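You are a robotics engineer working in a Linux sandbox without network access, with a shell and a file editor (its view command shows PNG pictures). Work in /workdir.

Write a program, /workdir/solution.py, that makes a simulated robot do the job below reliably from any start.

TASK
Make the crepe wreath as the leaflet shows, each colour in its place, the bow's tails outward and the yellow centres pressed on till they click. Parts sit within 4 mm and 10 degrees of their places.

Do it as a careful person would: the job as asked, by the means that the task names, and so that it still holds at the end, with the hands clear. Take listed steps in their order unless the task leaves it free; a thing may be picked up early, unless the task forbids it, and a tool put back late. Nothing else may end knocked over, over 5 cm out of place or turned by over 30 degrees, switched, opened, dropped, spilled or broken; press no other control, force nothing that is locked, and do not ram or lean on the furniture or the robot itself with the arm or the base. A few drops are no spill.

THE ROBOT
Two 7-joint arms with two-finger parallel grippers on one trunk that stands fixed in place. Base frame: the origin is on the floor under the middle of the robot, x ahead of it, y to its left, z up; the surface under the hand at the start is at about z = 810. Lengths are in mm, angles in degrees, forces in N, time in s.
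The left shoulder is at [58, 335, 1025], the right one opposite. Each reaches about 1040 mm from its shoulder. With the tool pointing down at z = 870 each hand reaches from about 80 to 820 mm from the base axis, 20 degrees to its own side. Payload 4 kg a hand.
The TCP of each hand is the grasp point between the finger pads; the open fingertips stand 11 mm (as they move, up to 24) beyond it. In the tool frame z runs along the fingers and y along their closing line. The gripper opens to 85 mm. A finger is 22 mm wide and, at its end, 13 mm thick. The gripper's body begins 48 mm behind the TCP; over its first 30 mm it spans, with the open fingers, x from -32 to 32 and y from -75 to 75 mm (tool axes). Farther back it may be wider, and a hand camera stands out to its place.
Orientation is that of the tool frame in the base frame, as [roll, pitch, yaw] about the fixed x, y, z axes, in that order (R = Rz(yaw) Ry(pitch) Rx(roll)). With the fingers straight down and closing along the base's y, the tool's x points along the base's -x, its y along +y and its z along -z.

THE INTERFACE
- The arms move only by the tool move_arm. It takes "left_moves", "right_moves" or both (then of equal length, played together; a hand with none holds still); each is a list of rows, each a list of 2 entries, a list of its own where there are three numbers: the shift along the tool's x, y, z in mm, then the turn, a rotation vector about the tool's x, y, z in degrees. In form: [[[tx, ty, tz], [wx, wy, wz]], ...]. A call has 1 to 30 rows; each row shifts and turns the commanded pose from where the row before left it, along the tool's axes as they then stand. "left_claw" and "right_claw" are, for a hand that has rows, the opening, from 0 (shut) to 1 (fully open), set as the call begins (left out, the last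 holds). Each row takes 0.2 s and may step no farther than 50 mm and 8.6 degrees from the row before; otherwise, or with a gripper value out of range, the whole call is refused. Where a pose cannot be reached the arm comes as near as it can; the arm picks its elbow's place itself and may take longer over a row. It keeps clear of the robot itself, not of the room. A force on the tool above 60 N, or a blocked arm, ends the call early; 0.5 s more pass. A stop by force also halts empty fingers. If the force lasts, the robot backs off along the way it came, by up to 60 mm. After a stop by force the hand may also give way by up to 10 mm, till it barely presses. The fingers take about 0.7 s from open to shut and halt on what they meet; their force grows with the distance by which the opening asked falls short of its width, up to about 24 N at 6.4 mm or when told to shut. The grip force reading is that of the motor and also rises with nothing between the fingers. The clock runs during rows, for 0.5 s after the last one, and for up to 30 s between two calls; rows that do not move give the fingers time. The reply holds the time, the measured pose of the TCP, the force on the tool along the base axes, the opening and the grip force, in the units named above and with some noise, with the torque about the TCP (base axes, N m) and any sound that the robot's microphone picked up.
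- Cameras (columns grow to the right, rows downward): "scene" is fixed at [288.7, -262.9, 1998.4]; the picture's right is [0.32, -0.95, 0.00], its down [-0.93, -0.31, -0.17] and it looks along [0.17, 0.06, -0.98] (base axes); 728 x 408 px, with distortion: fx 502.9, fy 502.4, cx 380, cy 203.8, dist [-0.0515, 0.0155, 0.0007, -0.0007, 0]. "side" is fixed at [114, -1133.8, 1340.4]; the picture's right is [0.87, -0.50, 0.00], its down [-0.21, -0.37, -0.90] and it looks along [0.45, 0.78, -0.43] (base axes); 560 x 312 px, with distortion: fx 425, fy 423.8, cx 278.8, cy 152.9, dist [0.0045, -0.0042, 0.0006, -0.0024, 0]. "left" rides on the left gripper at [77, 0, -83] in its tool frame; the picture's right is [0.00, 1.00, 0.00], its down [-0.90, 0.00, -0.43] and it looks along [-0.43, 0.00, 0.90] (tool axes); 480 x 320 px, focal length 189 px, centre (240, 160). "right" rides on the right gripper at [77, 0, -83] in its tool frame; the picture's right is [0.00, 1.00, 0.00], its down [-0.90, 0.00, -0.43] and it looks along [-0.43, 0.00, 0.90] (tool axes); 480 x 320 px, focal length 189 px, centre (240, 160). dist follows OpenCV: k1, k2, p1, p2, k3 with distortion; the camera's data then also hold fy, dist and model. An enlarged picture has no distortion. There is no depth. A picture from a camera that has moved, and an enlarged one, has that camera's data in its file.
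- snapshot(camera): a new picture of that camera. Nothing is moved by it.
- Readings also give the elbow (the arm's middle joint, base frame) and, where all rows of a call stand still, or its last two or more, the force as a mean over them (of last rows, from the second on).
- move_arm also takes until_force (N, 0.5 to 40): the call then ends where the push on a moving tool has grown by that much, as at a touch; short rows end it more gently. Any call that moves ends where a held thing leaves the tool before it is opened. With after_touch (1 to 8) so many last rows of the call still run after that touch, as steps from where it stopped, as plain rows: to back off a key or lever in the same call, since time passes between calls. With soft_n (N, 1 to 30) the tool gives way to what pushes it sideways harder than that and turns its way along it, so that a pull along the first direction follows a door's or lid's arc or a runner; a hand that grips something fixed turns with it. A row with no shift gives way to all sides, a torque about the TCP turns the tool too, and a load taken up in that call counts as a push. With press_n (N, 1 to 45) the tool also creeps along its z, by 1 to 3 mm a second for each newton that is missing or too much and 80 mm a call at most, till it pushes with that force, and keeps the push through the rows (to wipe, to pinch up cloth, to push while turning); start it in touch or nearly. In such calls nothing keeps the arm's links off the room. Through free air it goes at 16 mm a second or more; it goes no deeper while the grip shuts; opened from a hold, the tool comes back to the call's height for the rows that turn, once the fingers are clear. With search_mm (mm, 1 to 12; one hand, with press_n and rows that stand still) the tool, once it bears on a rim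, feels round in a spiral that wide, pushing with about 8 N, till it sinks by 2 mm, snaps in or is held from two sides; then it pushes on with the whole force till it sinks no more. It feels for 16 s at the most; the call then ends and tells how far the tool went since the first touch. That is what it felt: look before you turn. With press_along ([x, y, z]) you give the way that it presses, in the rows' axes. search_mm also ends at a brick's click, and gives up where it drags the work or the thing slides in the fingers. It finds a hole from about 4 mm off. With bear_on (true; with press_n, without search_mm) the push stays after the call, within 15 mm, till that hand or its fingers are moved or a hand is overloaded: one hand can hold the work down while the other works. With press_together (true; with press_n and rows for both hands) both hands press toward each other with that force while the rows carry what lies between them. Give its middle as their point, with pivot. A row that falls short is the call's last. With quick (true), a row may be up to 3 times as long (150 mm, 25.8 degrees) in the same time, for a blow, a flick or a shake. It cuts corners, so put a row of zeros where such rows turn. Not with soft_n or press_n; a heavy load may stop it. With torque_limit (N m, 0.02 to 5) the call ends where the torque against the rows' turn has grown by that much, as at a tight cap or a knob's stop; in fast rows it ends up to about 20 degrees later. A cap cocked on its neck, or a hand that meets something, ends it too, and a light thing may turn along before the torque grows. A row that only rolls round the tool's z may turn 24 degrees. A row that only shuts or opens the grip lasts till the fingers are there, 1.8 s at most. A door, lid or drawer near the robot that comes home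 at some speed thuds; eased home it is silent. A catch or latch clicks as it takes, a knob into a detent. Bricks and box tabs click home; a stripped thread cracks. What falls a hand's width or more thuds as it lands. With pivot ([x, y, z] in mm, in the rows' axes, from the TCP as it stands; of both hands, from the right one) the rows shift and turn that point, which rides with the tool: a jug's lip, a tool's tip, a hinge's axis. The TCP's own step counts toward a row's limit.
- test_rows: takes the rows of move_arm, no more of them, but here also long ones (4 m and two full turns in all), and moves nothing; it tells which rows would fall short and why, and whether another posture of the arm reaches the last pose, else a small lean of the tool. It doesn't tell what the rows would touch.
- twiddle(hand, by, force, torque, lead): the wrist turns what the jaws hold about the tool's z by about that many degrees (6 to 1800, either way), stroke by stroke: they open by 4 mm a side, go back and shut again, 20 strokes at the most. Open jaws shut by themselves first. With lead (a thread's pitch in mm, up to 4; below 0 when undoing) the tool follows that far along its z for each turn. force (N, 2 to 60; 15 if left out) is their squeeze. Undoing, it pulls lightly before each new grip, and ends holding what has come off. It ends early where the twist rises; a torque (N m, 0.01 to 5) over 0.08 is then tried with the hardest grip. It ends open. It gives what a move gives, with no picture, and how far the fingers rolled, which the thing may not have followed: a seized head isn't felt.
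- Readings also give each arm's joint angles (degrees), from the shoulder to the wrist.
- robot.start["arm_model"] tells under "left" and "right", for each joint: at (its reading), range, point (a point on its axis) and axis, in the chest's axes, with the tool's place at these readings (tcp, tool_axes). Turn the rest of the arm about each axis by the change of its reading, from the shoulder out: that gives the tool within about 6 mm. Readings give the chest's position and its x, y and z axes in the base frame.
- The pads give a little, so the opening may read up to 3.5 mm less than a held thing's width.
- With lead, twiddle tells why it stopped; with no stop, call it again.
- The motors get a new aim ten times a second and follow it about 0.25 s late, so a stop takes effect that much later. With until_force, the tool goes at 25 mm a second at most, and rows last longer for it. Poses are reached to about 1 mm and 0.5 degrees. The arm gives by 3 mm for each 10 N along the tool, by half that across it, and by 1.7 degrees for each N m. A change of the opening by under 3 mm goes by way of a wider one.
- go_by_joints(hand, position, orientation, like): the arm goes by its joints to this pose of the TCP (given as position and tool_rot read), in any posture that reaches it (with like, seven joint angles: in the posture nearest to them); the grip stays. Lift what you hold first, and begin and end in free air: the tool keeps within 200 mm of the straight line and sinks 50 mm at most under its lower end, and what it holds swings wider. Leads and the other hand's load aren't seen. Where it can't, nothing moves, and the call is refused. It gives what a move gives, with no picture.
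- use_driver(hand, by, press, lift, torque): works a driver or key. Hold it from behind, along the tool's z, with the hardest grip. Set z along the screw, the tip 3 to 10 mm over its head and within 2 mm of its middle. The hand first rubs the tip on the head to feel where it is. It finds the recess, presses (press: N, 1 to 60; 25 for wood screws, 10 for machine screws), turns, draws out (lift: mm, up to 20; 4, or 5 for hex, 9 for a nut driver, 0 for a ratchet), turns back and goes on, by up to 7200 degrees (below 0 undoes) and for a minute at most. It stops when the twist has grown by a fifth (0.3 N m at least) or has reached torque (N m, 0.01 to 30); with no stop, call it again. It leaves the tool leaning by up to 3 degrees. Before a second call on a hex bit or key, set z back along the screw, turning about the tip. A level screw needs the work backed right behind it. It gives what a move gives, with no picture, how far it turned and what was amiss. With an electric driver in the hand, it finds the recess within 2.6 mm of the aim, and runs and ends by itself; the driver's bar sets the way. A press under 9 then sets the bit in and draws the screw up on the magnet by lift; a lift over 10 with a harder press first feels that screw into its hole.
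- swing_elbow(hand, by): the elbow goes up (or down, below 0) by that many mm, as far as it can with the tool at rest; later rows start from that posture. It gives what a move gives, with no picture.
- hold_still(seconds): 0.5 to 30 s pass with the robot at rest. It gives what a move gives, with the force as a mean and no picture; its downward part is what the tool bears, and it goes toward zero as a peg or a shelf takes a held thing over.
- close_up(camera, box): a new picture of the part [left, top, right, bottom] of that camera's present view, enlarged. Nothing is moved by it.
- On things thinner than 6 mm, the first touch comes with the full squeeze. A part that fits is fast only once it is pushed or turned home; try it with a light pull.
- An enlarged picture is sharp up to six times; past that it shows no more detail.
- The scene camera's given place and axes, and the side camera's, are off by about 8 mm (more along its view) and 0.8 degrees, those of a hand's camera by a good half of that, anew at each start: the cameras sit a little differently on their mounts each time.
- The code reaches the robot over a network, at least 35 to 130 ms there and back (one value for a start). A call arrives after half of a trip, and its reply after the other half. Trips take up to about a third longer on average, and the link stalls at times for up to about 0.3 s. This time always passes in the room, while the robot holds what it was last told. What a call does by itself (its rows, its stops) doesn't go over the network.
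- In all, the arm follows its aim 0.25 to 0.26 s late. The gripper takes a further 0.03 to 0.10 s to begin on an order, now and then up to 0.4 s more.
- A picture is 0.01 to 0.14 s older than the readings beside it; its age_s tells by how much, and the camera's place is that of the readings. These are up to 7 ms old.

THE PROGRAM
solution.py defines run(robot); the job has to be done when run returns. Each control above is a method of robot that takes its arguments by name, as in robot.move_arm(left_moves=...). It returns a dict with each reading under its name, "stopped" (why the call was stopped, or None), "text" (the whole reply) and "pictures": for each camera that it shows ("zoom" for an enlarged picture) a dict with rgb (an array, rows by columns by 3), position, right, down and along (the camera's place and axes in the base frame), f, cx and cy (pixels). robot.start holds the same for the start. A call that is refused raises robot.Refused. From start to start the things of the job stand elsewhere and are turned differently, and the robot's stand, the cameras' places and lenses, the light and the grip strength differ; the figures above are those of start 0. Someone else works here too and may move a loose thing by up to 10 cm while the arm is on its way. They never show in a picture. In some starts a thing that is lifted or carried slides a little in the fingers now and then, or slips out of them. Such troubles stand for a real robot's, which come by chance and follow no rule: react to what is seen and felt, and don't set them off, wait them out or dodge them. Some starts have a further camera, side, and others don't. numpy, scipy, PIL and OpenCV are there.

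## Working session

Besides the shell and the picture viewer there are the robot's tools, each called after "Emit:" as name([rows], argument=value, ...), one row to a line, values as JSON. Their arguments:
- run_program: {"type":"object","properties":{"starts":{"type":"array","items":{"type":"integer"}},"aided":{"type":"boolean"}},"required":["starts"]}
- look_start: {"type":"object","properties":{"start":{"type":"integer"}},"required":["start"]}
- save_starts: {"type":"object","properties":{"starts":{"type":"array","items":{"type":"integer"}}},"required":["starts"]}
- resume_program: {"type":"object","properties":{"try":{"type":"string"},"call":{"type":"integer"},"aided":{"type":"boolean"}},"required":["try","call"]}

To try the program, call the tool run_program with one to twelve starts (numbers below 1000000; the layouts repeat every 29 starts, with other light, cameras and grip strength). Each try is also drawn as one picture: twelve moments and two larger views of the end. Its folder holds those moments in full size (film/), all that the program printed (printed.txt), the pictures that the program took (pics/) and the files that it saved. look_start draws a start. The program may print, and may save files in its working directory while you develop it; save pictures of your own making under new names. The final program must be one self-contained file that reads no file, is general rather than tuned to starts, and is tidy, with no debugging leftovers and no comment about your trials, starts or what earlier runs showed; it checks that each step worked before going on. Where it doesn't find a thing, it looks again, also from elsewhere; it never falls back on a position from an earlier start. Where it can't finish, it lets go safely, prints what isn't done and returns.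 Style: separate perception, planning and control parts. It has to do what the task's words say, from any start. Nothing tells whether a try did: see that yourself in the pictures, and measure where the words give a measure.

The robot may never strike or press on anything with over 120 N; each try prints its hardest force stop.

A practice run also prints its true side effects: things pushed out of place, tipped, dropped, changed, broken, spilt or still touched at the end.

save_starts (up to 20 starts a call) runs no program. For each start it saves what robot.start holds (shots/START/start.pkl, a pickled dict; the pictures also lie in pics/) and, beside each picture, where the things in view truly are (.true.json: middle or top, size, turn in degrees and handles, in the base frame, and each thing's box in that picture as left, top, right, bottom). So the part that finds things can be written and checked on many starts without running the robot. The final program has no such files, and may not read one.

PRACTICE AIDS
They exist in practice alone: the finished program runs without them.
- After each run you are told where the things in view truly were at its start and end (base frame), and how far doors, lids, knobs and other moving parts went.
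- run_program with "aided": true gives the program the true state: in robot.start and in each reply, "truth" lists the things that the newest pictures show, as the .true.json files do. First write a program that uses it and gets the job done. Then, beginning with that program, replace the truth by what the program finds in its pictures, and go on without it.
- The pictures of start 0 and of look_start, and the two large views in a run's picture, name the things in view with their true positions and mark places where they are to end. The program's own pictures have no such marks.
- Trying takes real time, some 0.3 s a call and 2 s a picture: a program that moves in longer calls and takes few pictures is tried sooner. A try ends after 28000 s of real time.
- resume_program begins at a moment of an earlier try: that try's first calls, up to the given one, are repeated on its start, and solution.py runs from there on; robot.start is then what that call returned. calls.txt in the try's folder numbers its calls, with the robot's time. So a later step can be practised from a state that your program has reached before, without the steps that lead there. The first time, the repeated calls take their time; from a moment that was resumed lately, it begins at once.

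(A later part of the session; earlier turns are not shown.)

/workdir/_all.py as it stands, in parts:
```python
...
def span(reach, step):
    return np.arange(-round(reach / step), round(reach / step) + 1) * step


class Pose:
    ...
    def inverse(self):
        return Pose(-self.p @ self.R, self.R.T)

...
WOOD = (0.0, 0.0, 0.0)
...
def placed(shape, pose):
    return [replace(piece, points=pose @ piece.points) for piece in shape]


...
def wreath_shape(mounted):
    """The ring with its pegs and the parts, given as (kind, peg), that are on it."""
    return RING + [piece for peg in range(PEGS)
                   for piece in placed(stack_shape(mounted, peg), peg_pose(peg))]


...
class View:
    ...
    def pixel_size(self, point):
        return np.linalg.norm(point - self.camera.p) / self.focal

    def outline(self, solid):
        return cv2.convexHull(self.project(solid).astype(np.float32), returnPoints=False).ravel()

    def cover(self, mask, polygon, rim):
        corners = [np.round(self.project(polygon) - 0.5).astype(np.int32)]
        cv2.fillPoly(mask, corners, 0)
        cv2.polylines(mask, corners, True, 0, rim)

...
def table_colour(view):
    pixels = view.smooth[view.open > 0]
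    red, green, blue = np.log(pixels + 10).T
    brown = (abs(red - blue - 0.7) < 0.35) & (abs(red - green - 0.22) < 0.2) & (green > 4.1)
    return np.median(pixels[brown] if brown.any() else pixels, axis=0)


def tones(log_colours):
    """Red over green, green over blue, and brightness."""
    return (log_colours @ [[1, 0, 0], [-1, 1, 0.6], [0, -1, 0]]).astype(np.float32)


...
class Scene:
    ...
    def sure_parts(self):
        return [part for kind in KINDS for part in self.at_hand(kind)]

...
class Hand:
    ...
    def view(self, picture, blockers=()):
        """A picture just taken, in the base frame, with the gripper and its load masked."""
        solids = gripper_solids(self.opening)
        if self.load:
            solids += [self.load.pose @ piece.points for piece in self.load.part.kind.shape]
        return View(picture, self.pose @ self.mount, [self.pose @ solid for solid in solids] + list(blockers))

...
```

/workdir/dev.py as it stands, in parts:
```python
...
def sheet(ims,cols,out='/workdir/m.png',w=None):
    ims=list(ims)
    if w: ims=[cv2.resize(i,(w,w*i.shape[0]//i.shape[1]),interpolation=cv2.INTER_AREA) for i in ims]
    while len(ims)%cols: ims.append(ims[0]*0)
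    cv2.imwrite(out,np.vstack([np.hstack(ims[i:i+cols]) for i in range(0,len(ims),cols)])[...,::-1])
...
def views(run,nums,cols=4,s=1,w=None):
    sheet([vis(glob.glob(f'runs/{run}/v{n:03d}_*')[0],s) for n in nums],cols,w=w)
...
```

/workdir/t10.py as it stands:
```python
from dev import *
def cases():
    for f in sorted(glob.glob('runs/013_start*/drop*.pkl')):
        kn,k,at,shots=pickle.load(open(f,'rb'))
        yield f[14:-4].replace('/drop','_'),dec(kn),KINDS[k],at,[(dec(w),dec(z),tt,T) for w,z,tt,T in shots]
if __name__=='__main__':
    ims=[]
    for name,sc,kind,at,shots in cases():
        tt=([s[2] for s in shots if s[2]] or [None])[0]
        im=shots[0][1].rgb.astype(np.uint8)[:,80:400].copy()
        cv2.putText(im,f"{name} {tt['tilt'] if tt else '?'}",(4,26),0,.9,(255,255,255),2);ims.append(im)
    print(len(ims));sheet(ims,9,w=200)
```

```bash
cd /workdir; awk '$1>=100 && $1<=150' runs/014_start28/log.txt | cut -c1-200 | grep -v ' v0'; echo ....;  awk '$1>=880 && $1<=1045' runs/014_start28/log.txt | cut -c1-230
```

```text
102       #43 move r 10 {'until_force': 3.5} [ 466.7 -192.8  868.7   77.3   -0.3] F [-0.4, 1.3, -0.5] w 21.9 j [-130  -37 -127  103  -35   56   94] 
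103       #44 move r 2  [ 466.8 -192.7  868.7   77.3   -0.3] F [0.3, 0.4, 0.2] w 21.9 j [-130  -37 -127  103  -35   56   94] 
104       #45 move r 3  [ 467.4 -193.   868.5   77.3   -0.3] F [-0.3, 0.1, -1.2] w 21.9 j [-130  -37 -127  103  -35   56   94] 
105       #46 move r 3  [ 467.5 -193.   868.6   77.3   -0.3] F [-1.6, 0.3, -1.2] w 21.9 j [-130  -37 -127  103  -35   56   94] 
106       #47 move r 3  [ 468.5 -191.8  867.6   77.3   -0.3] F [-0.6, 0.4, -0.8] w 21.9 j [-130  -38 -128  103  -35   56   94] 
107       #48 move r 3  [ 468.5 -191.8  867.6   77.3   -0.3] F [0.3, -0.7, -0.1] w 21.9 j [-130  -38 -128  103  -35   56   94] 
109       #49 move r 3  [ 467.6 -193.   868.8   77.3   -0.3] F [-0.7, 0.2, -0.2] w 21.9 j [-130  -37 -127  103  -35   56   94] 
110       #50 move r 3  [ 467.6 -193.   868.8   77.3   -0.3] F [-0.1, 0.8, -0.3] w 21.9 j [-130  -37 -127  103  -35   56   94] 
111       #51 move r 3  [ 467.8 -192.   868.6   77.3   -0.3] F [-0.5, -0.4, 0.4] w 21.9 j [-130  -37 -127  103  -35   56   94] 
112       #52 move r 3  [ 468.4 -191.9  868.6   77.3   -0.3] F [0.1, -0.8, 0.4] w 21.9 j [-130  -38 -127  103  -35   56   94] 
115       #53 move r 9 {'press_n': 8.0} [ 468.4 -192.2  851.9   77.3   -0.2] F [-2.3, 0.0, 8.9] w 21.9 j [-131  -39 -128  104  -37   54   95] 
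116       #54 move r 2  [ 468.3 -192.2  851.9   77.3   -0.3] F [-0.2, -0.2, 3.6] w 21.9 j [-131  -39 -128  104  -37   54   95] 
117       #55 move r 2  [ 468.3 -192.2  851.9   77.3   -0.3] F [-1.7, -0.5, 3.4] w 21.9 j [-131  -39 -128  104  -37   54   95] 
118       #56 move r 2  [ 468.3 -192.2  851.9   77.3   -0.3] F [-0.4, -0.6, 0.1] w 21.9 j [-131  -39 -128  104  -37   54   95] 
118 < insert True
119       #57 move r 3 {'right_claw': 0.39} [ 468.3 -192.2  852.    77.4   -0.3] F [-0.3, -0.4, 0.2] w 33.2 j [-131  -39 -128  104  -37   54   95] 
120       #58 move r 4  [ 468.8 -193.1  922.3   77.3   -0.3] F [-0.7, 0.2, 0.2] w 33.2 j [-127  -34 -123   98  -30   64   90] 
120 > confirm (right bow 0) 
122       #59 move r 3 {'right_claw': 1.0} [ 468.8 -193.1  922.3   77.3   -0.3] F [0.0, 0.3, -0.7] w 85.1 j [-127  -34 -123   98  -30   64   90] 
122 > inspect (right bow 0) 
122 < inspect True
122 > advance (leaf pair 1) 
122 > pick ((lea[ 462 -593]:0.96 lea[ 314 -293]:0.90 lea[ 309 -618]:0.90 lea[ 239 -410]:0.90 lea[ 574 -570]:0.88 lea[ 789 -500]:0.82) 1) 
122    plan c0.3 right lea[ 462 -593]:0.96 g180 [ 462.4 -593.   835.3  300.     0. ] None
128       #61 move r 20 {'right_claw': 1.0} [ 463.4 -593.   905.6  -59.8   -0. ] F [0.4, 0.8, -0.3] w 85.1 j [-175  -53 -100   90  -53   81   19] 
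129       #62 swin r 0 {'by': 115.73} [ 463.4 -592.8  905.6  -59.7   -0. ] F [-0.3, 0.4, 0.7] w 85.1 j [-175  -53 -100   90  -53   81   19] 
129 > examine (right lea[ 462 -593]:0.96) 
129 < examine lea[ 462 -596]:1.00
129    plan c0.3 right lea[ 462 -596]:1.00 g180 [ 462.8 -596.   835.3  299.4    0. ] None
131       #64 move r 3 {'right_claw': 0.37} [ 462.6 -596.1  899.5  -60.5   -0. ] F [-1.1, -1.0, -0.2] w 31.1 j [-175  -56  -97   90  -56   83   21] 
131 > take (right lea[ 462 -596]:1.00  [ 462.8 -596.   835.3  299.4    0. ]) 
135       #65 move r 16 {'until_force': 3.5, 'right_claw': 0.37} [ 463.1 -595.8  834.7  -60.5   -0. ] F [0.1, 0.5, -0.6] w 31.1 j [-175  -65  -96   94  -65   82   26] 
137       #66 move r 4 {'right_claw': 0.0} [ 463.2 -595.8  834.8  -60.5   -0. ] F [0.3, -0.6, -0.1] w 19.7 j [-175  -65  -96   94  -65   82   26] 
138       #68 move r 4  [ 462.1 -595.7  899.2  -60.5   -0. ] F [0.1, -0.4, -0.5] w 19.7 j [-174  -60  -92   90  -60   87   23] 
138 < pick (right None)
138 > mount (right 1) 
138 > sight_peg (right 1) 
142       #69 move r 15  [ 477.2 -342.   898.9   39.3    0.2] F [-0.1, -0.1, 0.4] w 19.7 j [-138  -46 -102  103  -47   71   89] 
142 > sight_load (right ) 
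142 < sight_load True
142 < sight_peg True
142 > insert (right 1) {'search': None}
144       #71 move r 4  [ 488.7 -277.3  899.6   38.8    0.1] F [-0.1, 0.2, -0.4] w 19.7 j [-131  -47 -102  100  -49   73   79] 
144 > sight_load (right ) 
144 < sight_load True
146       #73 move r 6 {'until_force': 3.5} [ 488.9 -277.6  881.8   38.8    0.3] F [0.0, 0.7, -0.3] w 19.7 j [-131  -49 -103  102  -51   71   81] 
147       #74 move r 2  [ 489.  -277.4  882.1   38.8    0.3] F [-0.6, 0.8, 0.3] w 19.7 j [-131  -49 -103  102  -51   71   81] 
148       #75 move r 3  [ 488.  -276.3  882.2   38.8    0.3] F [0.0, -0.3, -0.1] w 19.7 j [-131  -49 -103  102  -51   71   81] 
149       #76 move r 3  [ 487.8 -277.3  882.3   38.8    0.3] F [0.6, -0.2, 0.0] w 19.7 j [-131  -49 -103  102  -51   71   81] 
150       #77 move r 3  [ 488.4 -276.9  882.2   38.8    0.3] F [-0.6, -0.2, 0.0] w 19.7 j [-131  -49 -103  102  -51   71   81] 
....
880       #481 move r 3  [ 664.5 -190.1  882.9   14.     7.7] F [-0.3, 0.0, 0.4] w 20.9 j [  5  45 -13  70  12  57  -7] 
881       #482 move r 3  [ 663.6 -189.2  882.9   14.     7.7] F [-1.1, 0.3, 0.3] w 20.9 j [  6  45 -13  70  12  57  -7] 
882       #483 move r 3  [ 664.4 -190.1  882.8   14.     7.7] F [-0.2, -0.4, 0.6] w 20.9 j [  5  45 -13  70  12  57  -7] 
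883       #484 move r 3  [ 664.5 -190.1  883.    14.     7.7] F [0.9, 0.1, 0.2] w 20.9 j [  5  45 -13  70  12  57  -7] 
884       #485 move r 3  [ 664.7 -189.1  882.7   14.     7.7] F [0.0, -0.1, -0.8] w 20.9 j [  6  45 -13  70  12  57  -7] 
886       #486 move r 3  [ 663.5 -189.9  882.8   14.     7.7] F [-0.8, -0.1, -0.2] w 20.9 j [  5  45 -13  70  12  57  -7] 
888       #487 move r 7 {'press_n': 16} [ 663.9 -189.8  872.2   14.     7.9] F [-5.8, -0.6, 15.4] w 20.9 j [  6  46 -13  71  12  55  -7]  heard: snap
889       #488 move r 2  [ 663.9 -189.8  872.2   14.     8.1] F [-4.1, -1.1, 10.4] w 20.9 j [  6  46 -13  71  12  55  -7] 
890       #489 move r 2  [ 664.  -189.8  872.2   14.     7.9] F [-2.0, -0.4, 7.4] w 20.9 j [  6  46 -13  71  12  55  -7] 
891       #490 move r 2  [ 664.  -189.8  872.2   14.     7.9] F [1.0, -0.1, 4.2] w 20.9 j [  6  46 -13  71  12  55  -7] 
891 < insert True
892       #491 move r 3 {'right_claw': 0.37} [ 664.  -189.8  872.2   14.     7.9] F [0.5, 0.7, 0.1] w 31.4 j [  6  46 -13  71  12  55  -7] 
894       #492 move r 4  [ 664.3 -190.4  921.9   13.9    8. ] F [-0.3, 0.1, 0.0] w 31.4 j [  5  43 -14  67  10  62  -5] 
894 > confirm (right yellow centre 4) 
896       #493 move r 3 {'right_claw': 1.0} [ 664.3 -190.4  921.7   13.9    8. ] F [0.1, 0.1, 0.3] w 85.1 j [  5  43 -14  67  10  62  -5] 
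896 > inspect (right yellow centre 4) 
896    v159 fit_peg ([ 567.7 -214.1  810. ] y168.4 0.80 0.92)
896    v160 fit_lying ([ 664.5 -189.8  846.2] y14.1 1.00)
896 < inspect True
896 > advance (yellow centre 5) 
896 > pick ((yel[573 255]:0.92 yel[ 656 -710]:0.87) 5) 
896    plan c0.4 right yel[ 656 -710]:0.87 g330 [ 656.8 -710.4  836.9  330.     8. ] None
901       #495 move r 16 {'right_claw': 1.0} [ 657.5 -710.3  904.9  -30.     7.5] F [-0.6, -0.4, -0.1] w 85.1 j [-33  57  -2  39   1  75   2] 
901 > examine (right yel[ 656 -710]:0.87) 
901    v161 find_parts (yel[ 655 -711]:0.78)
901    v162 fit_lying ([ 657. -711.  810.] y-0.0 0.93)
901 < examine yel[ 656 -711]:1.00
901    plan c0.4 right yel[ 656 -711]:1.00 g330 [ 657.3 -711.2  836.9  330.     8. ] None
905       #497 move r 3 {'right_claw': 0.37} [ 658.  -710.4  900.3  -29.9    7.9] F [-0.1, -0.1, 0.7] w 31.5 j [-33  57  -2  40   1  74   2] 
905 > take (right yel[ 656 -711]:1.00  [ 657.3 -711.2  836.9  330.     8. ]) 
909       #498 move r 16 {'until_force': 3.5, 'right_claw': 0.37} [ 657.1 -710.8  836.1  -29.9    7.9] F [0.1, 0.5, -0.2] w 31.5 j [-34  60  -4  46   3  65   1] 
911       #499 move r 4 {'right_claw': 0.0} [ 657.  -710.8  836.   -29.9    7.9] F [0.5, -0.2, 0.7] w 20.9 j [-34  60  -4  46   3  65   1] 
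911    v163 fit_lying ([ 656.9 -710.7  810. ] y-0.0 0.97)
912       #501 move r 4  [ 656.9 -710.2  900.8  -29.9    8. ] F [0.2, -0.1, 0.2] w 20.9 j [-34  57  -3  40   3  73   1] 
912 < pick (right None)
912 > mount (right 5) 
912 > sight_peg (right 5) 
915       #502 move r 16  [ 623.2 -453.4  899.2   -5.6    8. ] F [-0.2, 3.3, -1.3] w 0.1 j [-19  38  -9  80   5  53   2] stopped in row 9 (right hand): the held thing left the tool; the commanded pose is now the measured one
915 SETBACK sight_peg the yellow centre slipped
915 > recover () 
916       #503 move l 2  [ 289.6  499.6 1140.    14.8    0.3] F [0.2, -0.7, -0.4] w 85.1 j [-15  -4  18  93   1  90  19] 
917       #504 move r 2  [ 623.2 -457.4  900.1   -6.1    8.1] F [-0.7, -0.3, -0.2] w 0.1 j [-18  38  -9  80   6  53   2] 
917 > search_near (right [ 623.2 -457.4  810. ] yellow centre) 
919       #505 move r 8  [ 479.5 -496.6 1066.4  -29.8   20. ] F [0.5, -0.2, -0.3] w 0.1 j [-22   6  -2  99   4  54 -12] 
919    v164 find_parts (yel[ 629 -606]:0.88)
927       #507 move r 7  [ 512.2 -340.7 1103.3    0.3   20. ] F [0.2, 0.7, -0.1] w 0.1 j [-13   5 -12  94   0  60   1] 
927    v165 find_parts (yel[ 630 -607]:0.82)
927 > advance (yellow centre 5) 
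927 > pick ((yel[573 255]:0.92 yel[ 630 -607]:0.82) 5) 
927    plan c0.2 right yel[ 630 -607]:0.82 g330 [ 630.2 -607.9  835.6  330.     0. ] None
937       #509 move r 12 {'right_claw': 1.0} [ 630.9 -608.2  905.8  -29.7    0.1] F [0.5, 0.2, -0.5] w 85.1 j [-26  51   0  51   0  76  -3] 
937 > examine (right yel[ 630 -607]:0.82) 
937    v166 find_parts (yel[ 626 -604]:0.72)
937    v167 fit_lying ([ 626.6 -603.5  810. ] y-0.0 0.86)
937 < examine yel[ 626 -603]:1.00
937    plan c0.2 right yel[ 626 -603]:1.00 g330 [ 626.6 -603.5  835.6  330.     0. ] None
940       #511 move r 3 {'right_claw': 0.37} [ 627.4 -603.4  899.8  -29.8    0. ] F [0.5, 0.7, 0.5] w 31.6 j [-25  50   0  54   0  74  -4] 
940 > take (right yel[ 626 -603]:1.00  [ 626.6 -603.5  835.6  330.     0. ]) 
944       #512 move r 16 {'until_force': 3.5, 'right_claw': 0.37} [ 627.2 -603.5  834.8  -29.8    0. ] F [-0.2, -0.5, 0.2] w 31.6 j [-25  54   0  59   0  66  -3] 
946       #513 move r 4 {'right_claw': 0.0} [ 627.2 -603.5  834.7  -29.8    0. ] F [0.0, 0.0, -0.7] w 20.9 j [-25  54   0  59   0  66  -3] 
946    v168 fit_lying ([ 625.3 -602.4  810. ] y0.0 0.78)
948       #515 move r 4  [ 627.2 -602.8  898.4  -29.8    0. ] F [-0.3, 0.3, 1.0] w 20.9 j [-25  50   0  54   0  74  -3] 
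948 < pick (right None)
948 > mount (right 5) 
948 > sight_peg (right 5) 
951       #516 move r 13  [ 580.  -180.8  898.9   20.7    0.1] F [-0.6, 0.1, -0.5] w 20.9 j [  8  39 -14  78  10  62  -2] 
951 > sight_load (right ) 
951    v169 fit_held ([-2.2 -0.1 24.7] r[-173.9   46.3    0. ] 0.69)
951 < sight_load True
951    v170 fit_peg ([ 567.5 -214.   810. ] y168.3 0.83 0.98)
951 < sight_peg True
951 > insert (right 5) {'search': None}
953       #518 move r 4  [ 610.2 -122.5  897.9   20.7    0.1] F [-0.1, 1.1, -1.4] w 20.9 j [ 14  45 -13  66  10  68  -6] 
953 > sight_load (right ) 
953    v171 fit_held ([-2.2 -0.1 24.7] r[-173.9   46.3    0. ] 0.78)
953 < sight_load True
955       #520 move r 6 {'until_force': 3.5} [ 611.2 -122.5  882.8   20.7    0.1] F [-0.8, 0.2, -0.4] w 20.9 j [ 14  46 -13  67  10  66  -6] 
956       #521 move r 2  [ 611.3 -122.4  883.    20.7    0.1] F [-0.4, -0.8, -0.2] w 20.9 j [ 14  46 -13  67  10  66  -6] 
958       #522 move r 7 {'press_n': 16} [ 615.3 -120.8  875.5   20.7    0.9] F [3.3, 0.0, 12.3] w 20.6 j [ 14  47 -12  68  10  64  -6] 
960       #523 move r 6 {'press_n': 16} [ 614.8 -121.4  868.2   20.7    0.9] F [1.4, -1.0, 15.6] w 20.6 j [ 14  47 -12  69  10  63  -6] 
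962       #524 move r 5 {'press_n': 25.6} [ 616.8 -120.7  862.6   20.7    1.4] F [2.3, 0.2, 22.2] w 20.6 j [ 14  47 -12  69  10  62  -6] 
962       #525 move r 2  [ 616.9 -120.7  862.8   20.7    1.2] F [4.2, 0.7, 13.9] w 20.6 j [ 14  47 -12  69  10  62  -6] 
964       #526 move r 2  [ 616.1 -121.2  863.    20.7    1. ] F [4.4, 1.3, 9.9] w 20.6 j [ 14  47 -12  69  10  63  -6] 
964       #527 move r 2  [ 614.5 -121.6  862.9   20.7    0.6] F [3.2, 0.5, 8.5] w 20.6 j [ 14  47 -12  69  10  63  -6] 
966       #528 move r 3  [ 611.6 -122.5  892.9   20.7   -0. ] F [-0.5, 0.6, 0.4] w 20.6 j [ 14  46 -12  66   9  68  -6] 
967       #529 move r 3  [ 611.2 -122.2  892.5   20.7   -0.1] F [0.1, -0.3, -0.4] w 20.6 j [ 14  46 -12  66   9  68  -6] 
968       #530 move r 3  [ 611.3 -122.2  892.6   20.7   -0.1] F [-0.7, -0.2, 0.3] w 20.6 j [ 14  46 -12  66   9  68  -6] 
968 < insert False
968 > sight_peg (right 5) 
969       #531 move r 3  [ 612.1 -123.   898.1   20.7   -0.1] F [0.0, 0.0, -0.4] w 20.6 j [ 14  45 -12  66   9  69  -6] 
971       #532 move r 4  [ 580.9 -180.3  897.8   20.7   -0.1] F [-0.1, 0.5, -0.8] w 20.6 j [  8  39 -13  78   9  63  -2] 
971 > sight_load (right ) 
971    v172 fit_held ([-0.7 -0.1 24.4] r[173.9 -46.3   0. ] 0.96)
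971 < sight_load False
971    v173 fit_peg ([ 559.  -216.5  810. ] y168.9 0.36 0.91)
971 < sight_peg False
971 > find_wreath (right) 
974       #534 move r 8  [ 469.3 -309.  1028.8    0.2   19.9] F [0.7, -0.2, -0.1] w 20.6 j [ -4   2  -8 111   2  46  -5] 
974    v174 spot_wreath (0.74 [ 562.4 -215.9  810. ] y171.0)
974    v175 fit_wreath ([ 561.6 -217.4  810. ] y170.6 0.97)
974    v176 find_parts ()
974 > sight_peg (right 5) 
989       #537 move r 8  [ 572.8 -183.9  898.2   22.8    0.1] F [-0.2, -0.2, 0.7] w 20.6 j [  8  38 -13  80   9  61   0] 
989 > sight_load (right ) 
989    v177 fit_held ([-0.7 -0.1 24.4] r[173.9 -46.3   0. ] 0.96)
989 < sight_load True
989    v178 fit_peg ([ 561.6 -217.7  810. ] y170.5 0.84 0.88)
989 < sight_peg True
989 > insert (right 5) {'search': 3}
991       #539 move r 4  [ 600.3 -124.4  898.2   22.8    0.1] F [0.7, 0.6, 0.1] w 20.6 j [ 14  44 -12  69   9  67  -4] 
991 > sight_load (right ) 
991    v179 fit_held ([-0.7 -0.1 24.4] r[173.9 -46.3   0. ] 0.84)
991 < sight_load True
993       #541 move r 6 {'until_force': 3.5} [ 600.2 -125.4  882.5   22.8    0.1] F [0.1, 0.0, 0.4] w 20.6 j [ 14  45 -12  70   9  65  -4] 
994       #542 move r 2  [ 600.2 -125.4  882.4   22.8    0.1] F [-0.4, -0.4, 0.4] w 20.6 j [ 14  45 -12  70   9  65  -4] 
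995       #543 move r 3  [ 600.1 -124.5  882.1   22.8    0.1] F [0.1, -0.1, -0.3] w 20.6 j [ 14  45 -12  70   9  65  -4] 
996       #544 move r 3  [ 600.1 -125.4  882.4   22.8    0.1] F [-0.3, -1.0, -0.2] w 20.6 j [ 14  45 -12  70   9  65  -4] 
998       #545 move r 3  [ 600.1 -124.3  882.2   22.8    0.1] F [-0.6, -0.2, -0.7] w 20.6 j [ 14  45 -12  70   9  65  -4] 
999       #546 move r 3  [ 600.1 -125.5  882.3   22.8    0.1] F [0.1, 0.0, 0.5] w 20.6 j [ 14  45 -12  70   9  65  -4] 
1000       #547 move r 3  [ 599.9 -124.6  882.    22.8    0.1] F [-0.7, 0.1, 0.4] w 20.6 j [ 14  45 -12  70   9  65  -4] 
1001       #548 move r 3  [ 601.1 -125.6  882.1   22.8    0.1] F [-0.1, 0.7, -0.1] w 20.6 j [ 14  45 -12  70   9  65  -4] 
1002       #549 move r 3  [ 600.2 -124.6  882.4   22.8    0.1] F [-0.7, -0.5, 0.1] w 20.6 j [ 14  45 -12  70   9  65  -4] 
1008       #550 move r 7 {'press_n': 16, 'search_mm': 3} [ 606.9 -121.4  863.7   22.8    0.8] F [1.1, 1.3, 0.9] w 20.6 j [ 14  46 -12  71   9  62  -4] stopped in row 7 (right hand): it sank and bears again, or is held from two sid
1010       #551 move r 5 {'press_n': 16} [ 607.6 -120.8  862.6   22.8    1. ] F [-5.2, -1.9, 15.9] w 20.6 j [ 14  46 -12  71  10  62  -4] 
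1012       #552 move r 5 {'press_n': 25.6} [ 607.6 -120.8  862.2   22.8    1.3] F [-5.5, -2.2, 24.8] w 20.6 j [ 14  46 -12  71  10  61  -4] 
1013       #553 move r 2  [ 607.7 -120.7  862.5   22.8    1.1] F [-2.1, -1.9, 16.0] w 20.6 j [ 14  46 -12  71   9  61  -4] 
1014       #554 move r 2  [ 607.7 -120.8  862.6   22.8    1.1] F [-1.4, -1.0, 12.0] w 20.6 j [ 14  46 -12  71   9  61  -4] 
1015       #555 move r 2  [ 607.7 -120.8  862.9   22.8    1. ] F [-0.2, -0.1, 6.4] w 20.6 j [ 14  46 -12  71   9  62  -4] 
1016       #556 move r 3  [ 607.  -121.7  893.6   22.8    0.8] F [-1.0, 0.6, 0.0] w 20.6 j [ 14  44 -12  69   9  66  -4] 
1017       #557 move r 3  [ 607.  -121.7  893.6   22.8    0.8] F [-0.5, -0.4, 0.0] w 20.6 j [ 14  44 -12  69   9  66  -4] 
1017 < insert False
1017 > sight_peg (right 5) 
1019       #558 move r 4  [ 572.2 -184.4  899.1   23.     0.1] F [0.3, -0.2, 0.0] w 20.6 j [  8  38 -12  80   8  61   0] 
1019 > sight_load (right ) 
1019    v180 fit_held ([-0.7 -0.1 24.4] r[173.9 -46.3   0. ] 0.96)
1019 < sight_load True
1019    v181 fit_peg ([ 558.3 -219.8  810. ] y172.0 0.74 0.85)
1019 < sight_peg True
1019 > insert (right 5) {'search': 3}
1021       #560 move r 4  [ 594.9 -125.6  898.8   24.3   -0.1] F [-0.6, 0.7, -0.4] w 20.6 j [ 14  43 -12  70   9  66  -3] 
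1021 > sight_load (right ) 
1021    v182 fit_held ([-0.7 -0.1 24.4] r[173.9 -46.3   0. ] 0.84)
1021 < sight_load True
1023       #562 move r 6 {'until_force': 3.5} [ 594.8 -126.   881.4   24.3   -0.1] F [-0.7, 0.4, -0.2] w 20.6 j [ 14  44 -12  72   9  64  -3] 
1024       #563 move r 2  [ 594.8 -125.7  882.    24.3   -0.1] F [0.8, -0.1, 0.0] w 20.6 j [ 14  44 -12  72   9  64  -3] 
1025       #564 move r 3  [ 594.5 -127.   881.9   24.3   -0.1] F [0.5, 0.6, -0.7] w 20.6 j [ 14  44 -12  72   9  64  -3] 
1026       #565 move r 3  [ 594.8 -125.9  881.9   24.3   -0.1] F [-0.3, -0.7, 0.7] w 20.6 j [ 14  44 -12  72   9  64  -3] 
1033       #566 move r 7 {'press_n': 16, 'search_mm': 3} [ 601.4 -123.1  863.6   24.3    0.6] F [-0.6, 0.6, 1.3] w 20.6 j [ 14  46 -12  72   9  61  -3] stopped in row 7 (right hand): it sank and bears again, or is held from two si
1034       #567 move r 5 {'press_n': 16} [ 601.7 -122.3  862.5   24.3    0.8] F [-4.9, -4.1, 16.2] w 20.6 j [ 14  46 -11  72   9  61  -3] 
1036       #568 move r 5 {'press_n': 25.6} [ 601.9 -122.2  862.1   24.3    0.9] F [-9.0, -3.7, 26.5] w 20.6 j [ 14  46 -11  72  10  61  -3] 
1037       #569 move r 2  [ 601.9 -122.2  862.5   24.3    0.9] F [-2.8, -3.4, 14.5] w 20.6 j [ 14  46 -11  72   9  61  -3] 
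1038       #570 move r 2  [ 601.9 -122.2  862.7   24.3    0.8] F [-2.1, -0.4, 9.8] w 20.6 j [ 14  46 -11  72   9  61  -3] 
1039       #571 move r 2  [ 601.9 -122.2  862.9   24.3    0.8] F [-0.1, -1.5, 7.0] w 20.6 j [ 14  46 -11  72   9  61  -3] 
1040       #572 move r 3  [ 602.  -122.9  893.7   24.3    0.5] F [-0.3, -0.5, -0.1] w 20.6 j [ 14  44 -12  69   9  66  -2] 
1041       #573 move r 3  [ 601.9 -122.9  893.5   24.3    0.5] F [-0.4, 0.5, -0.2] w 20.6 j [ 14  44 -12  69   9  66  -2] 
1041 < insert False
1041 SETBACK mount the yellow centre did not go on
1041 > recover () 
1042       #574 move l 2  [ 289.1  499.6 1139.2   14.8    0.3] F [-0.4, 0.6, 0.0] w 85.1 j [-15  -5  18  93   1  90  19] 
1043       #575 move r 2  [ 601.9 -122.9  893.5   24.3    0.5] F [-0.4, 0.0, -0.1] w 20.6 j [ 14  44 -12  69   9  66  -2] 
1043 > set_down (right right) 
1045       #576 move r 5  [569.7 -24.9 898.6  30.1  -0.1] F [-0.3, 0.2, -0.1] w 20.6 j [ 24  46 -13  64  10  70  -7] 
```

```bash
cd /workdir; awk '$1>=600 && $1<=670' runs/014_start49/log.txt | cut -c1-230
```

```text
602       #350 move l 16 {'until_force': 3.5, 'left_claw': 0.31} [643.7 233.8 844.1   0.1  15.8] F [0.4, -0.7, -0.2] w 27.0 j [ 12  39   3  90   1  33 -11] 
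603       #351 move l 4 {'left_claw': 0.0} [643.8 233.8 844.    0.1  15.8] F [-0.3, -1.2, 0.1] w 16.3 j [ 12  39   3  90   1  33 -11] 
603    v113 fit_lying ([643.2 233.7 810. ] y-15.4 0.91)
605       #353 move l 4  [644.3 234.1 906.2   0.1  15.8] F [-0.8, -0.4, -0.7] w 16.3 j [ 12  35   3  86   1  42 -11] 
605 < pick (left None)
605 > mount (left 5) 
605 > sight_peg (left 5) 
608       #354 move l 11  [ 615.7 -117.5  907.3  -28.8   16. ] F [-1.2, -0.2, -0.2] w 16.3 j [ 38  51  -2  54   6  58 -14] 
608 > sight_load (left ) 
608    v114 fit_held ([-9.8  0.1 32.6] r[174.7  23.8  24.3] 0.97)
608 < sight_load True
608    v115 fit_peg ([ 659.  -200.1  810. ] y-179.8 0.78 0.82)
608 < sight_peg True
608 > insert (left 5) {'search': None}
610       #356 move l 4  [ 680.6 -103.   909.4  -29.2   15.7] F [-0.1, -0.5, -0.4] w 16.3 j [34 59 -3 37  5 68 -8] 
610 > sight_load (left ) 
610    v116 fit_held ([-9.8  0.1 32.6] r[174.7  23.8  24.3] 0.90)
610 < sight_load True
612       #358 move l 6 {'until_force': 3.5} [ 681.6 -103.2  892.1  -29.2   15.7] F [0.1, 0.2, -1.2] w 16.3 j [34 59 -3 38  5 65 -8] 
613       #359 move l 2  [ 681.5 -103.2  892.3  -29.2   15.7] F [-0.1, 0.2, 0.1] w 16.3 j [34 59 -3 39  5 65 -8] 
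615       #360 move l 3  [ 681.5 -103.2  892.2  -29.2   15.7] F [-1.2, 0.6, -0.4] w 16.3 j [34 59 -3 39  5 65 -8] 
616       #361 move l 3  [ 681.3 -102.1  892.1  -29.2   15.7] F [-0.5, -0.3, 0.3] w 16.3 j [34 59 -3 39  5 65 -8] 
617       #362 move l 3  [ 682.1 -103.3  892.   -29.2   15.7] F [0.5, 0.7, 0.9] w 16.3 j [34 60 -3 38  5 65 -8] 
618       #363 move l 3  [ 681.3 -102.   892.3  -29.2   15.7] F [0.3, 0.2, 0.1] w 16.3 j [34 59 -3 39  5 65 -8] 
620       #364 move l 3  [ 682.  -103.2  892.1  -29.2   15.7] F [-0.7, 0.0, 0.9] w 16.3 j [34 59 -3 38  5 65 -8] 
621       #365 move l 3  [ 681.4 -102.7  892.8  -29.2   15.7] F [-0.1, 0.3, -0.8] w 15.3 j [34 59 -3 39  5 65 -8] 
624       #366 move l 11 {'press_n': 8.0} [ 681.7 -103.   867.3  -29.2   16. ] F [-0.8, 0.1, 7.5] w 15.3 j [34 60 -3 42  5 61 -8] 
625       #367 move l 2  [ 681.5 -103.   867.3  -29.2   16.3] F [-1.6, -0.2, 5.6] w 15.3 j [34 60 -3 42  5 60 -8] 
626       #368 move l 2  [ 681.5 -103.1  867.3  -29.1   16.3] F [0.9, -0.1, 4.4] w 15.3 j [34 60 -3 42  5 61 -8] 
627       #369 move l 2  [ 681.5 -103.2  867.3  -29.1   16.3] F [0.2, 1.1, 5.1] w 15.3 j [34 60 -3 42  5 61 -8] 
627 < insert True
628       #370 move l 3 {'left_claw': 0.31} [ 681.5 -103.1  867.4  -29.2   16.3] F [0.0, 0.2, 0.6] w 26.5 j [34 60 -3 42  5 60 -8] 
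630       #371 move l 4  [ 681.8 -102.6  924.2  -29.2   15.7] F [-0.4, 0.3, -0.8] w 26.5 j [34 59 -3 34  5 71 -7] 
630 > confirm (left white bloom 5) 
632       #372 move l 3 {'left_claw': 1.0} [ 681.8 -102.6  924.2  -29.2   15.7] F [-0.4, -0.6, -0.1] w 85.5 j [34 59 -3 34  5 71 -7] 
632 > inspect (left white bloom 5) 
632    v117 fit_peg ([ 659.  -200.6  810. ] y179.9 0.58 0.46)
632    v118 fit_lying ([ 681.5 -103.2  833. ] y169.5 0.99)
632 < inspect False
632 > find_wreath (left) 
634       #374 move l 6  [ 621.8  -67.4 1025.6  -30.    19.5] F [0.2, -0.6, 0.1] w 85.5 j [34 40 -4 54  5 65 -8] 
634    v119 spot_wreath (0.74 [ 659.4 -199.9  810. ] y180.0)
634    v120 fit_wreath ([ 659.9 -200.5  810. ] y-179.7 0.87)
634    v121 find_parts (yel[746 172]:0.77 ora[889 132]:0.73)
634 > inspect (left white bloom 5) 
634    v122 fit_peg ([ 659.4 -200.5  810. ] y179.9 0.53 0.50)
634    v123 fit_lying ([ 682.  -103.1  833. ] y169.5 1.00)
634 < inspect False
634 > find_wreath (left) 
650       #378 move l 7  [ 511.1 -201.6 1065.   -45.1   19.8] F [0.0, -0.1, -0.7] w 85.5 j [47 41 -7 45  7 73 -8] 
650    v124 spot_wreath (0.81 [ 661.6 -199.8  810. ] y180.0)
650    v125 fit_wreath ([ 659.7 -200.3  810. ] y-179.7 0.89)
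650    v126 find_parts (yel[ 556 -537]:0.81)
650 > inspect (left white bloom 5) 
650    v127 fit_peg ([ 659.3 -200.2  810. ] y179.9 0.53 0.50)
650    v128 fit_lying ([ 681.8 -103.   833. ] y169.5 0.95)
650 < inspect False
650 > find_wreath (left) 
665       #382 move l 7  [ 622.6  -42.3 1101.5  -30.2   20. ] F [0.2, 1.4, -0.1] w 85.5 j [32 37 -4 46  4 76 -5] 
665    v129 spot_wreath (0.77 [ 662.  -201.7  810. ] y180.0)
665    v130 fit_wreath ([ 660.2 -200.2  810. ] y-179.7 0.87)
665    v131 find_parts (yel[411 103]:0.84 yel[746 173]:0.83 yel[379  35]:0.81 yel[ 741 -419]:0.79 ora[886 133]:0.76)
665 SETBACK confirm the white bloom does not sit right
665 > recover () 
```

```bash
cd /workdir; python - <<'E'
from dev import *
views('014_start28',[162,163,166,167,168,169,171,172],4,1)
E
awk '$1>=60 && $1<=102' runs/014_start28/log.txt | grep '#' | cut -c1-200
```

```text
84       #31 move r 12 {'right_claw': 1.0} [ 609.5 -454.1  907.5   75.     0.2] F [0.1, 0.5, 0.9] w 84.9 j [-172  -47 -133   72  -34   74  113] 
85       #32 swin r 0 {'by': 37.4} [ 609.3 -454.1  907.7   74.9    0.2] F [-0.2, 0.6, -0.5] w 84.9 j [-173  -46 -136   72  -31   73  111] 
87       #34 move r 3 {'right_claw': 0.39} [ 606.3 -453.9  902.1   76.5   -0.2] F [-0.4, 0.9, -0.5] w 33.2 j [-173  -46 -136   73  -31   72  113] 
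91       #35 move r 16 {'until_force': 3.5, 'right_claw': 0.39} [ 607.  -454.   838.2   76.5   -0.2] F [0.0, 0.5, 0.1] w 33.2 j [-171  -52 -133   77  -39   66  118] 
93       #36 move r 4 {'right_claw': 0.0} [ 607.  -454.   838.1   76.5   -0.2] F [0.2, 0.1, 1.1] w 21.9 j [-171  -52 -133   77  -39   66  118] 
95       #38 move r 4  [ 608.  -454.4  901.    76.5   -0.1] F [-0.1, -0.2, -0.3] w 21.9 j [-170  -48 -130   72  -36   74  116] 
97       #39 move r 8  [ 498.9 -248.5  902.9   77.4   -0.3] F [-0.3, 0.4, -0.9] w 21.9 j [-138  -36 -126   97  -32   62   99] 
99       #41 move r 4  [ 468.3 -193.1  901.9   77.3   -0.3] F [-1.0, 0.0, -0.4] w 21.9 j [-128  -35 -124  100  -32   61   92] 
102       #43 move r 10 {'until_force': 3.5} [ 466.7 -192.8  868.7   77.3   -0.3] F [-0.4, 1.3, -0.5] w 21.9 j [-130  -37 -127  103  -35   56   94] 
```

View /workdir/m.png

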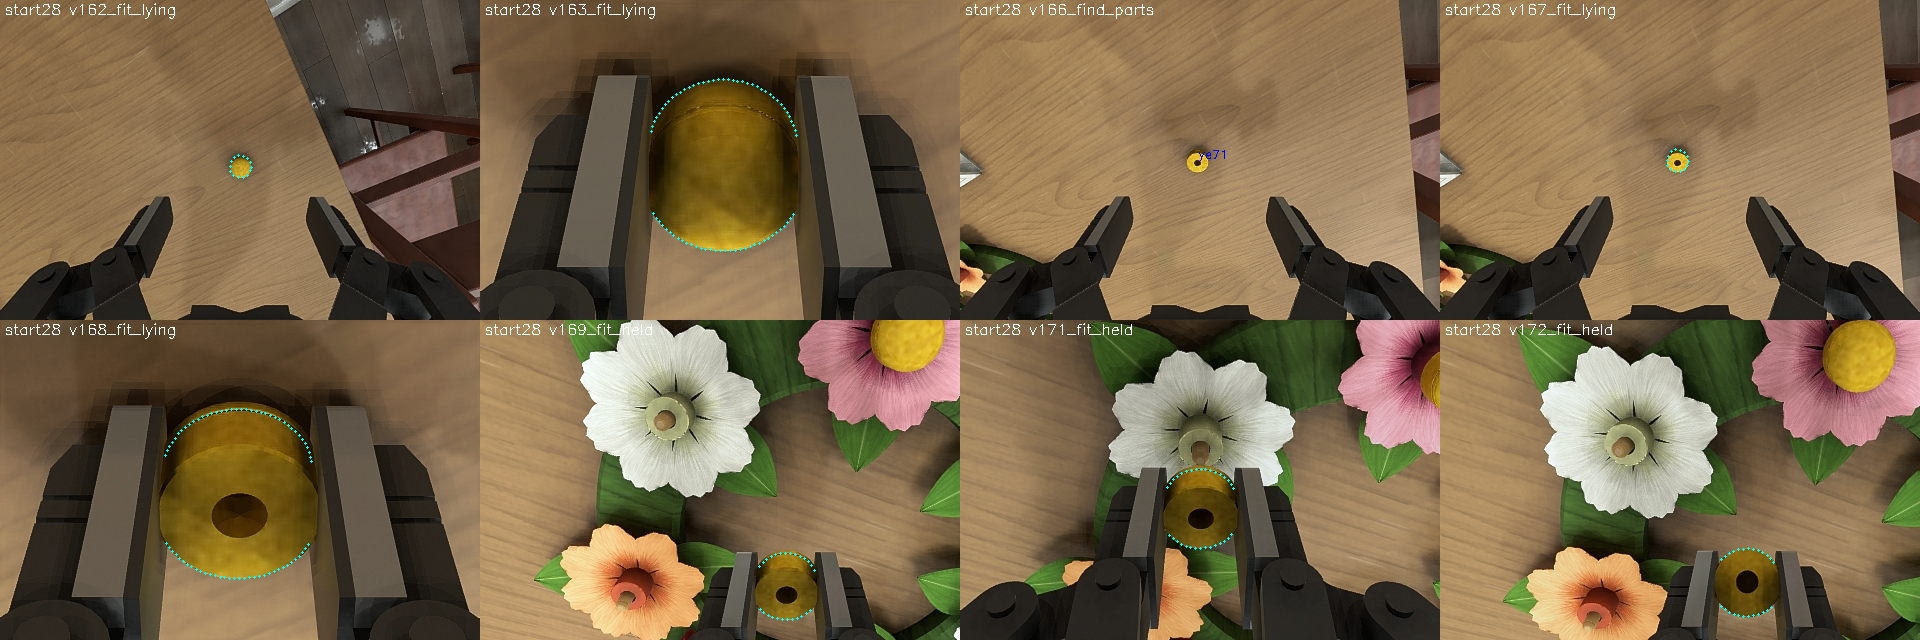

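```bash
cd /workdir; cat > fallen.py <<'E'
from dev import *
from t10 import cases

def known_pieces(sc):
    return placed(wreath_shape(sc.mounted), sc.ring) + [piece for part in sc.sure_parts() for piece in placed(part.kind.shape, part.pose)]

def colour_evidence(view, kind, known):
    """Per pixel, 1 where a kind's colours explain it better than the known pieces do, down to -1."""
    table = table_colour(view) + 10
    tone = tones(np.log((view.smooth + 10) / table))

    def mismatch(colour):
        shades = tones(np.minimum(colour + span(0.4, 0.2)[:, None], np.log(265 / table)))
        return np.linalg.norm(tone[..., None, :] - shades, axis=-1).min(-1)

    expected = np.minimum(mismatch(WOOD), 0.35)
    for colour in {piece.colour for piece in known} - {None, WOOD}:
        elsewhere = np.ones_like(view.open)
        for points in [piece.points for piece in known if piece.colour == colour]:
            if (view.camera.inverse() @ points)[:, 2].min() > 20:
                view.cover(elsewhere, points[view.outline(points)], int(5 / view.pixel_size(points[0])) + 3)
        expected = np.minimum(expected, mismatch(colour) + elsewhere)
    own = np.min([mismatch(piece.colour) for piece in kind.shape if piece.colour], axis=0)
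    return (np.tanh((expected - own) / 0.06) * view.open).astype(np.float32)

if __name__=='__main__':
    ims=[]
    for name,sc,kind,at,shots in cases():
        if name not in '1_0 1_3 11_0 11_2 11_5 18_1 18_3 18_5 19_2 22_4 7_0 7_2 8_4 8_6 19_1 2_5 25_2 23_2'.split(): continue
        for v in shots[0][:2]:
            e=colour_evidence(v,kind,known_pieces(sc))
            im=np.repeat((e*127+128).astype(np.uint8)[...,None],3,2)
            cv2.putText(im,name,(4,26),0,.9,(255,255,0),2);ims.append(im)
    sheet(ims,6,w=300)
E
time python fallen.py
```

```text
real	0m35.592s
user	0m33.000s
sys	0m1.066s
```

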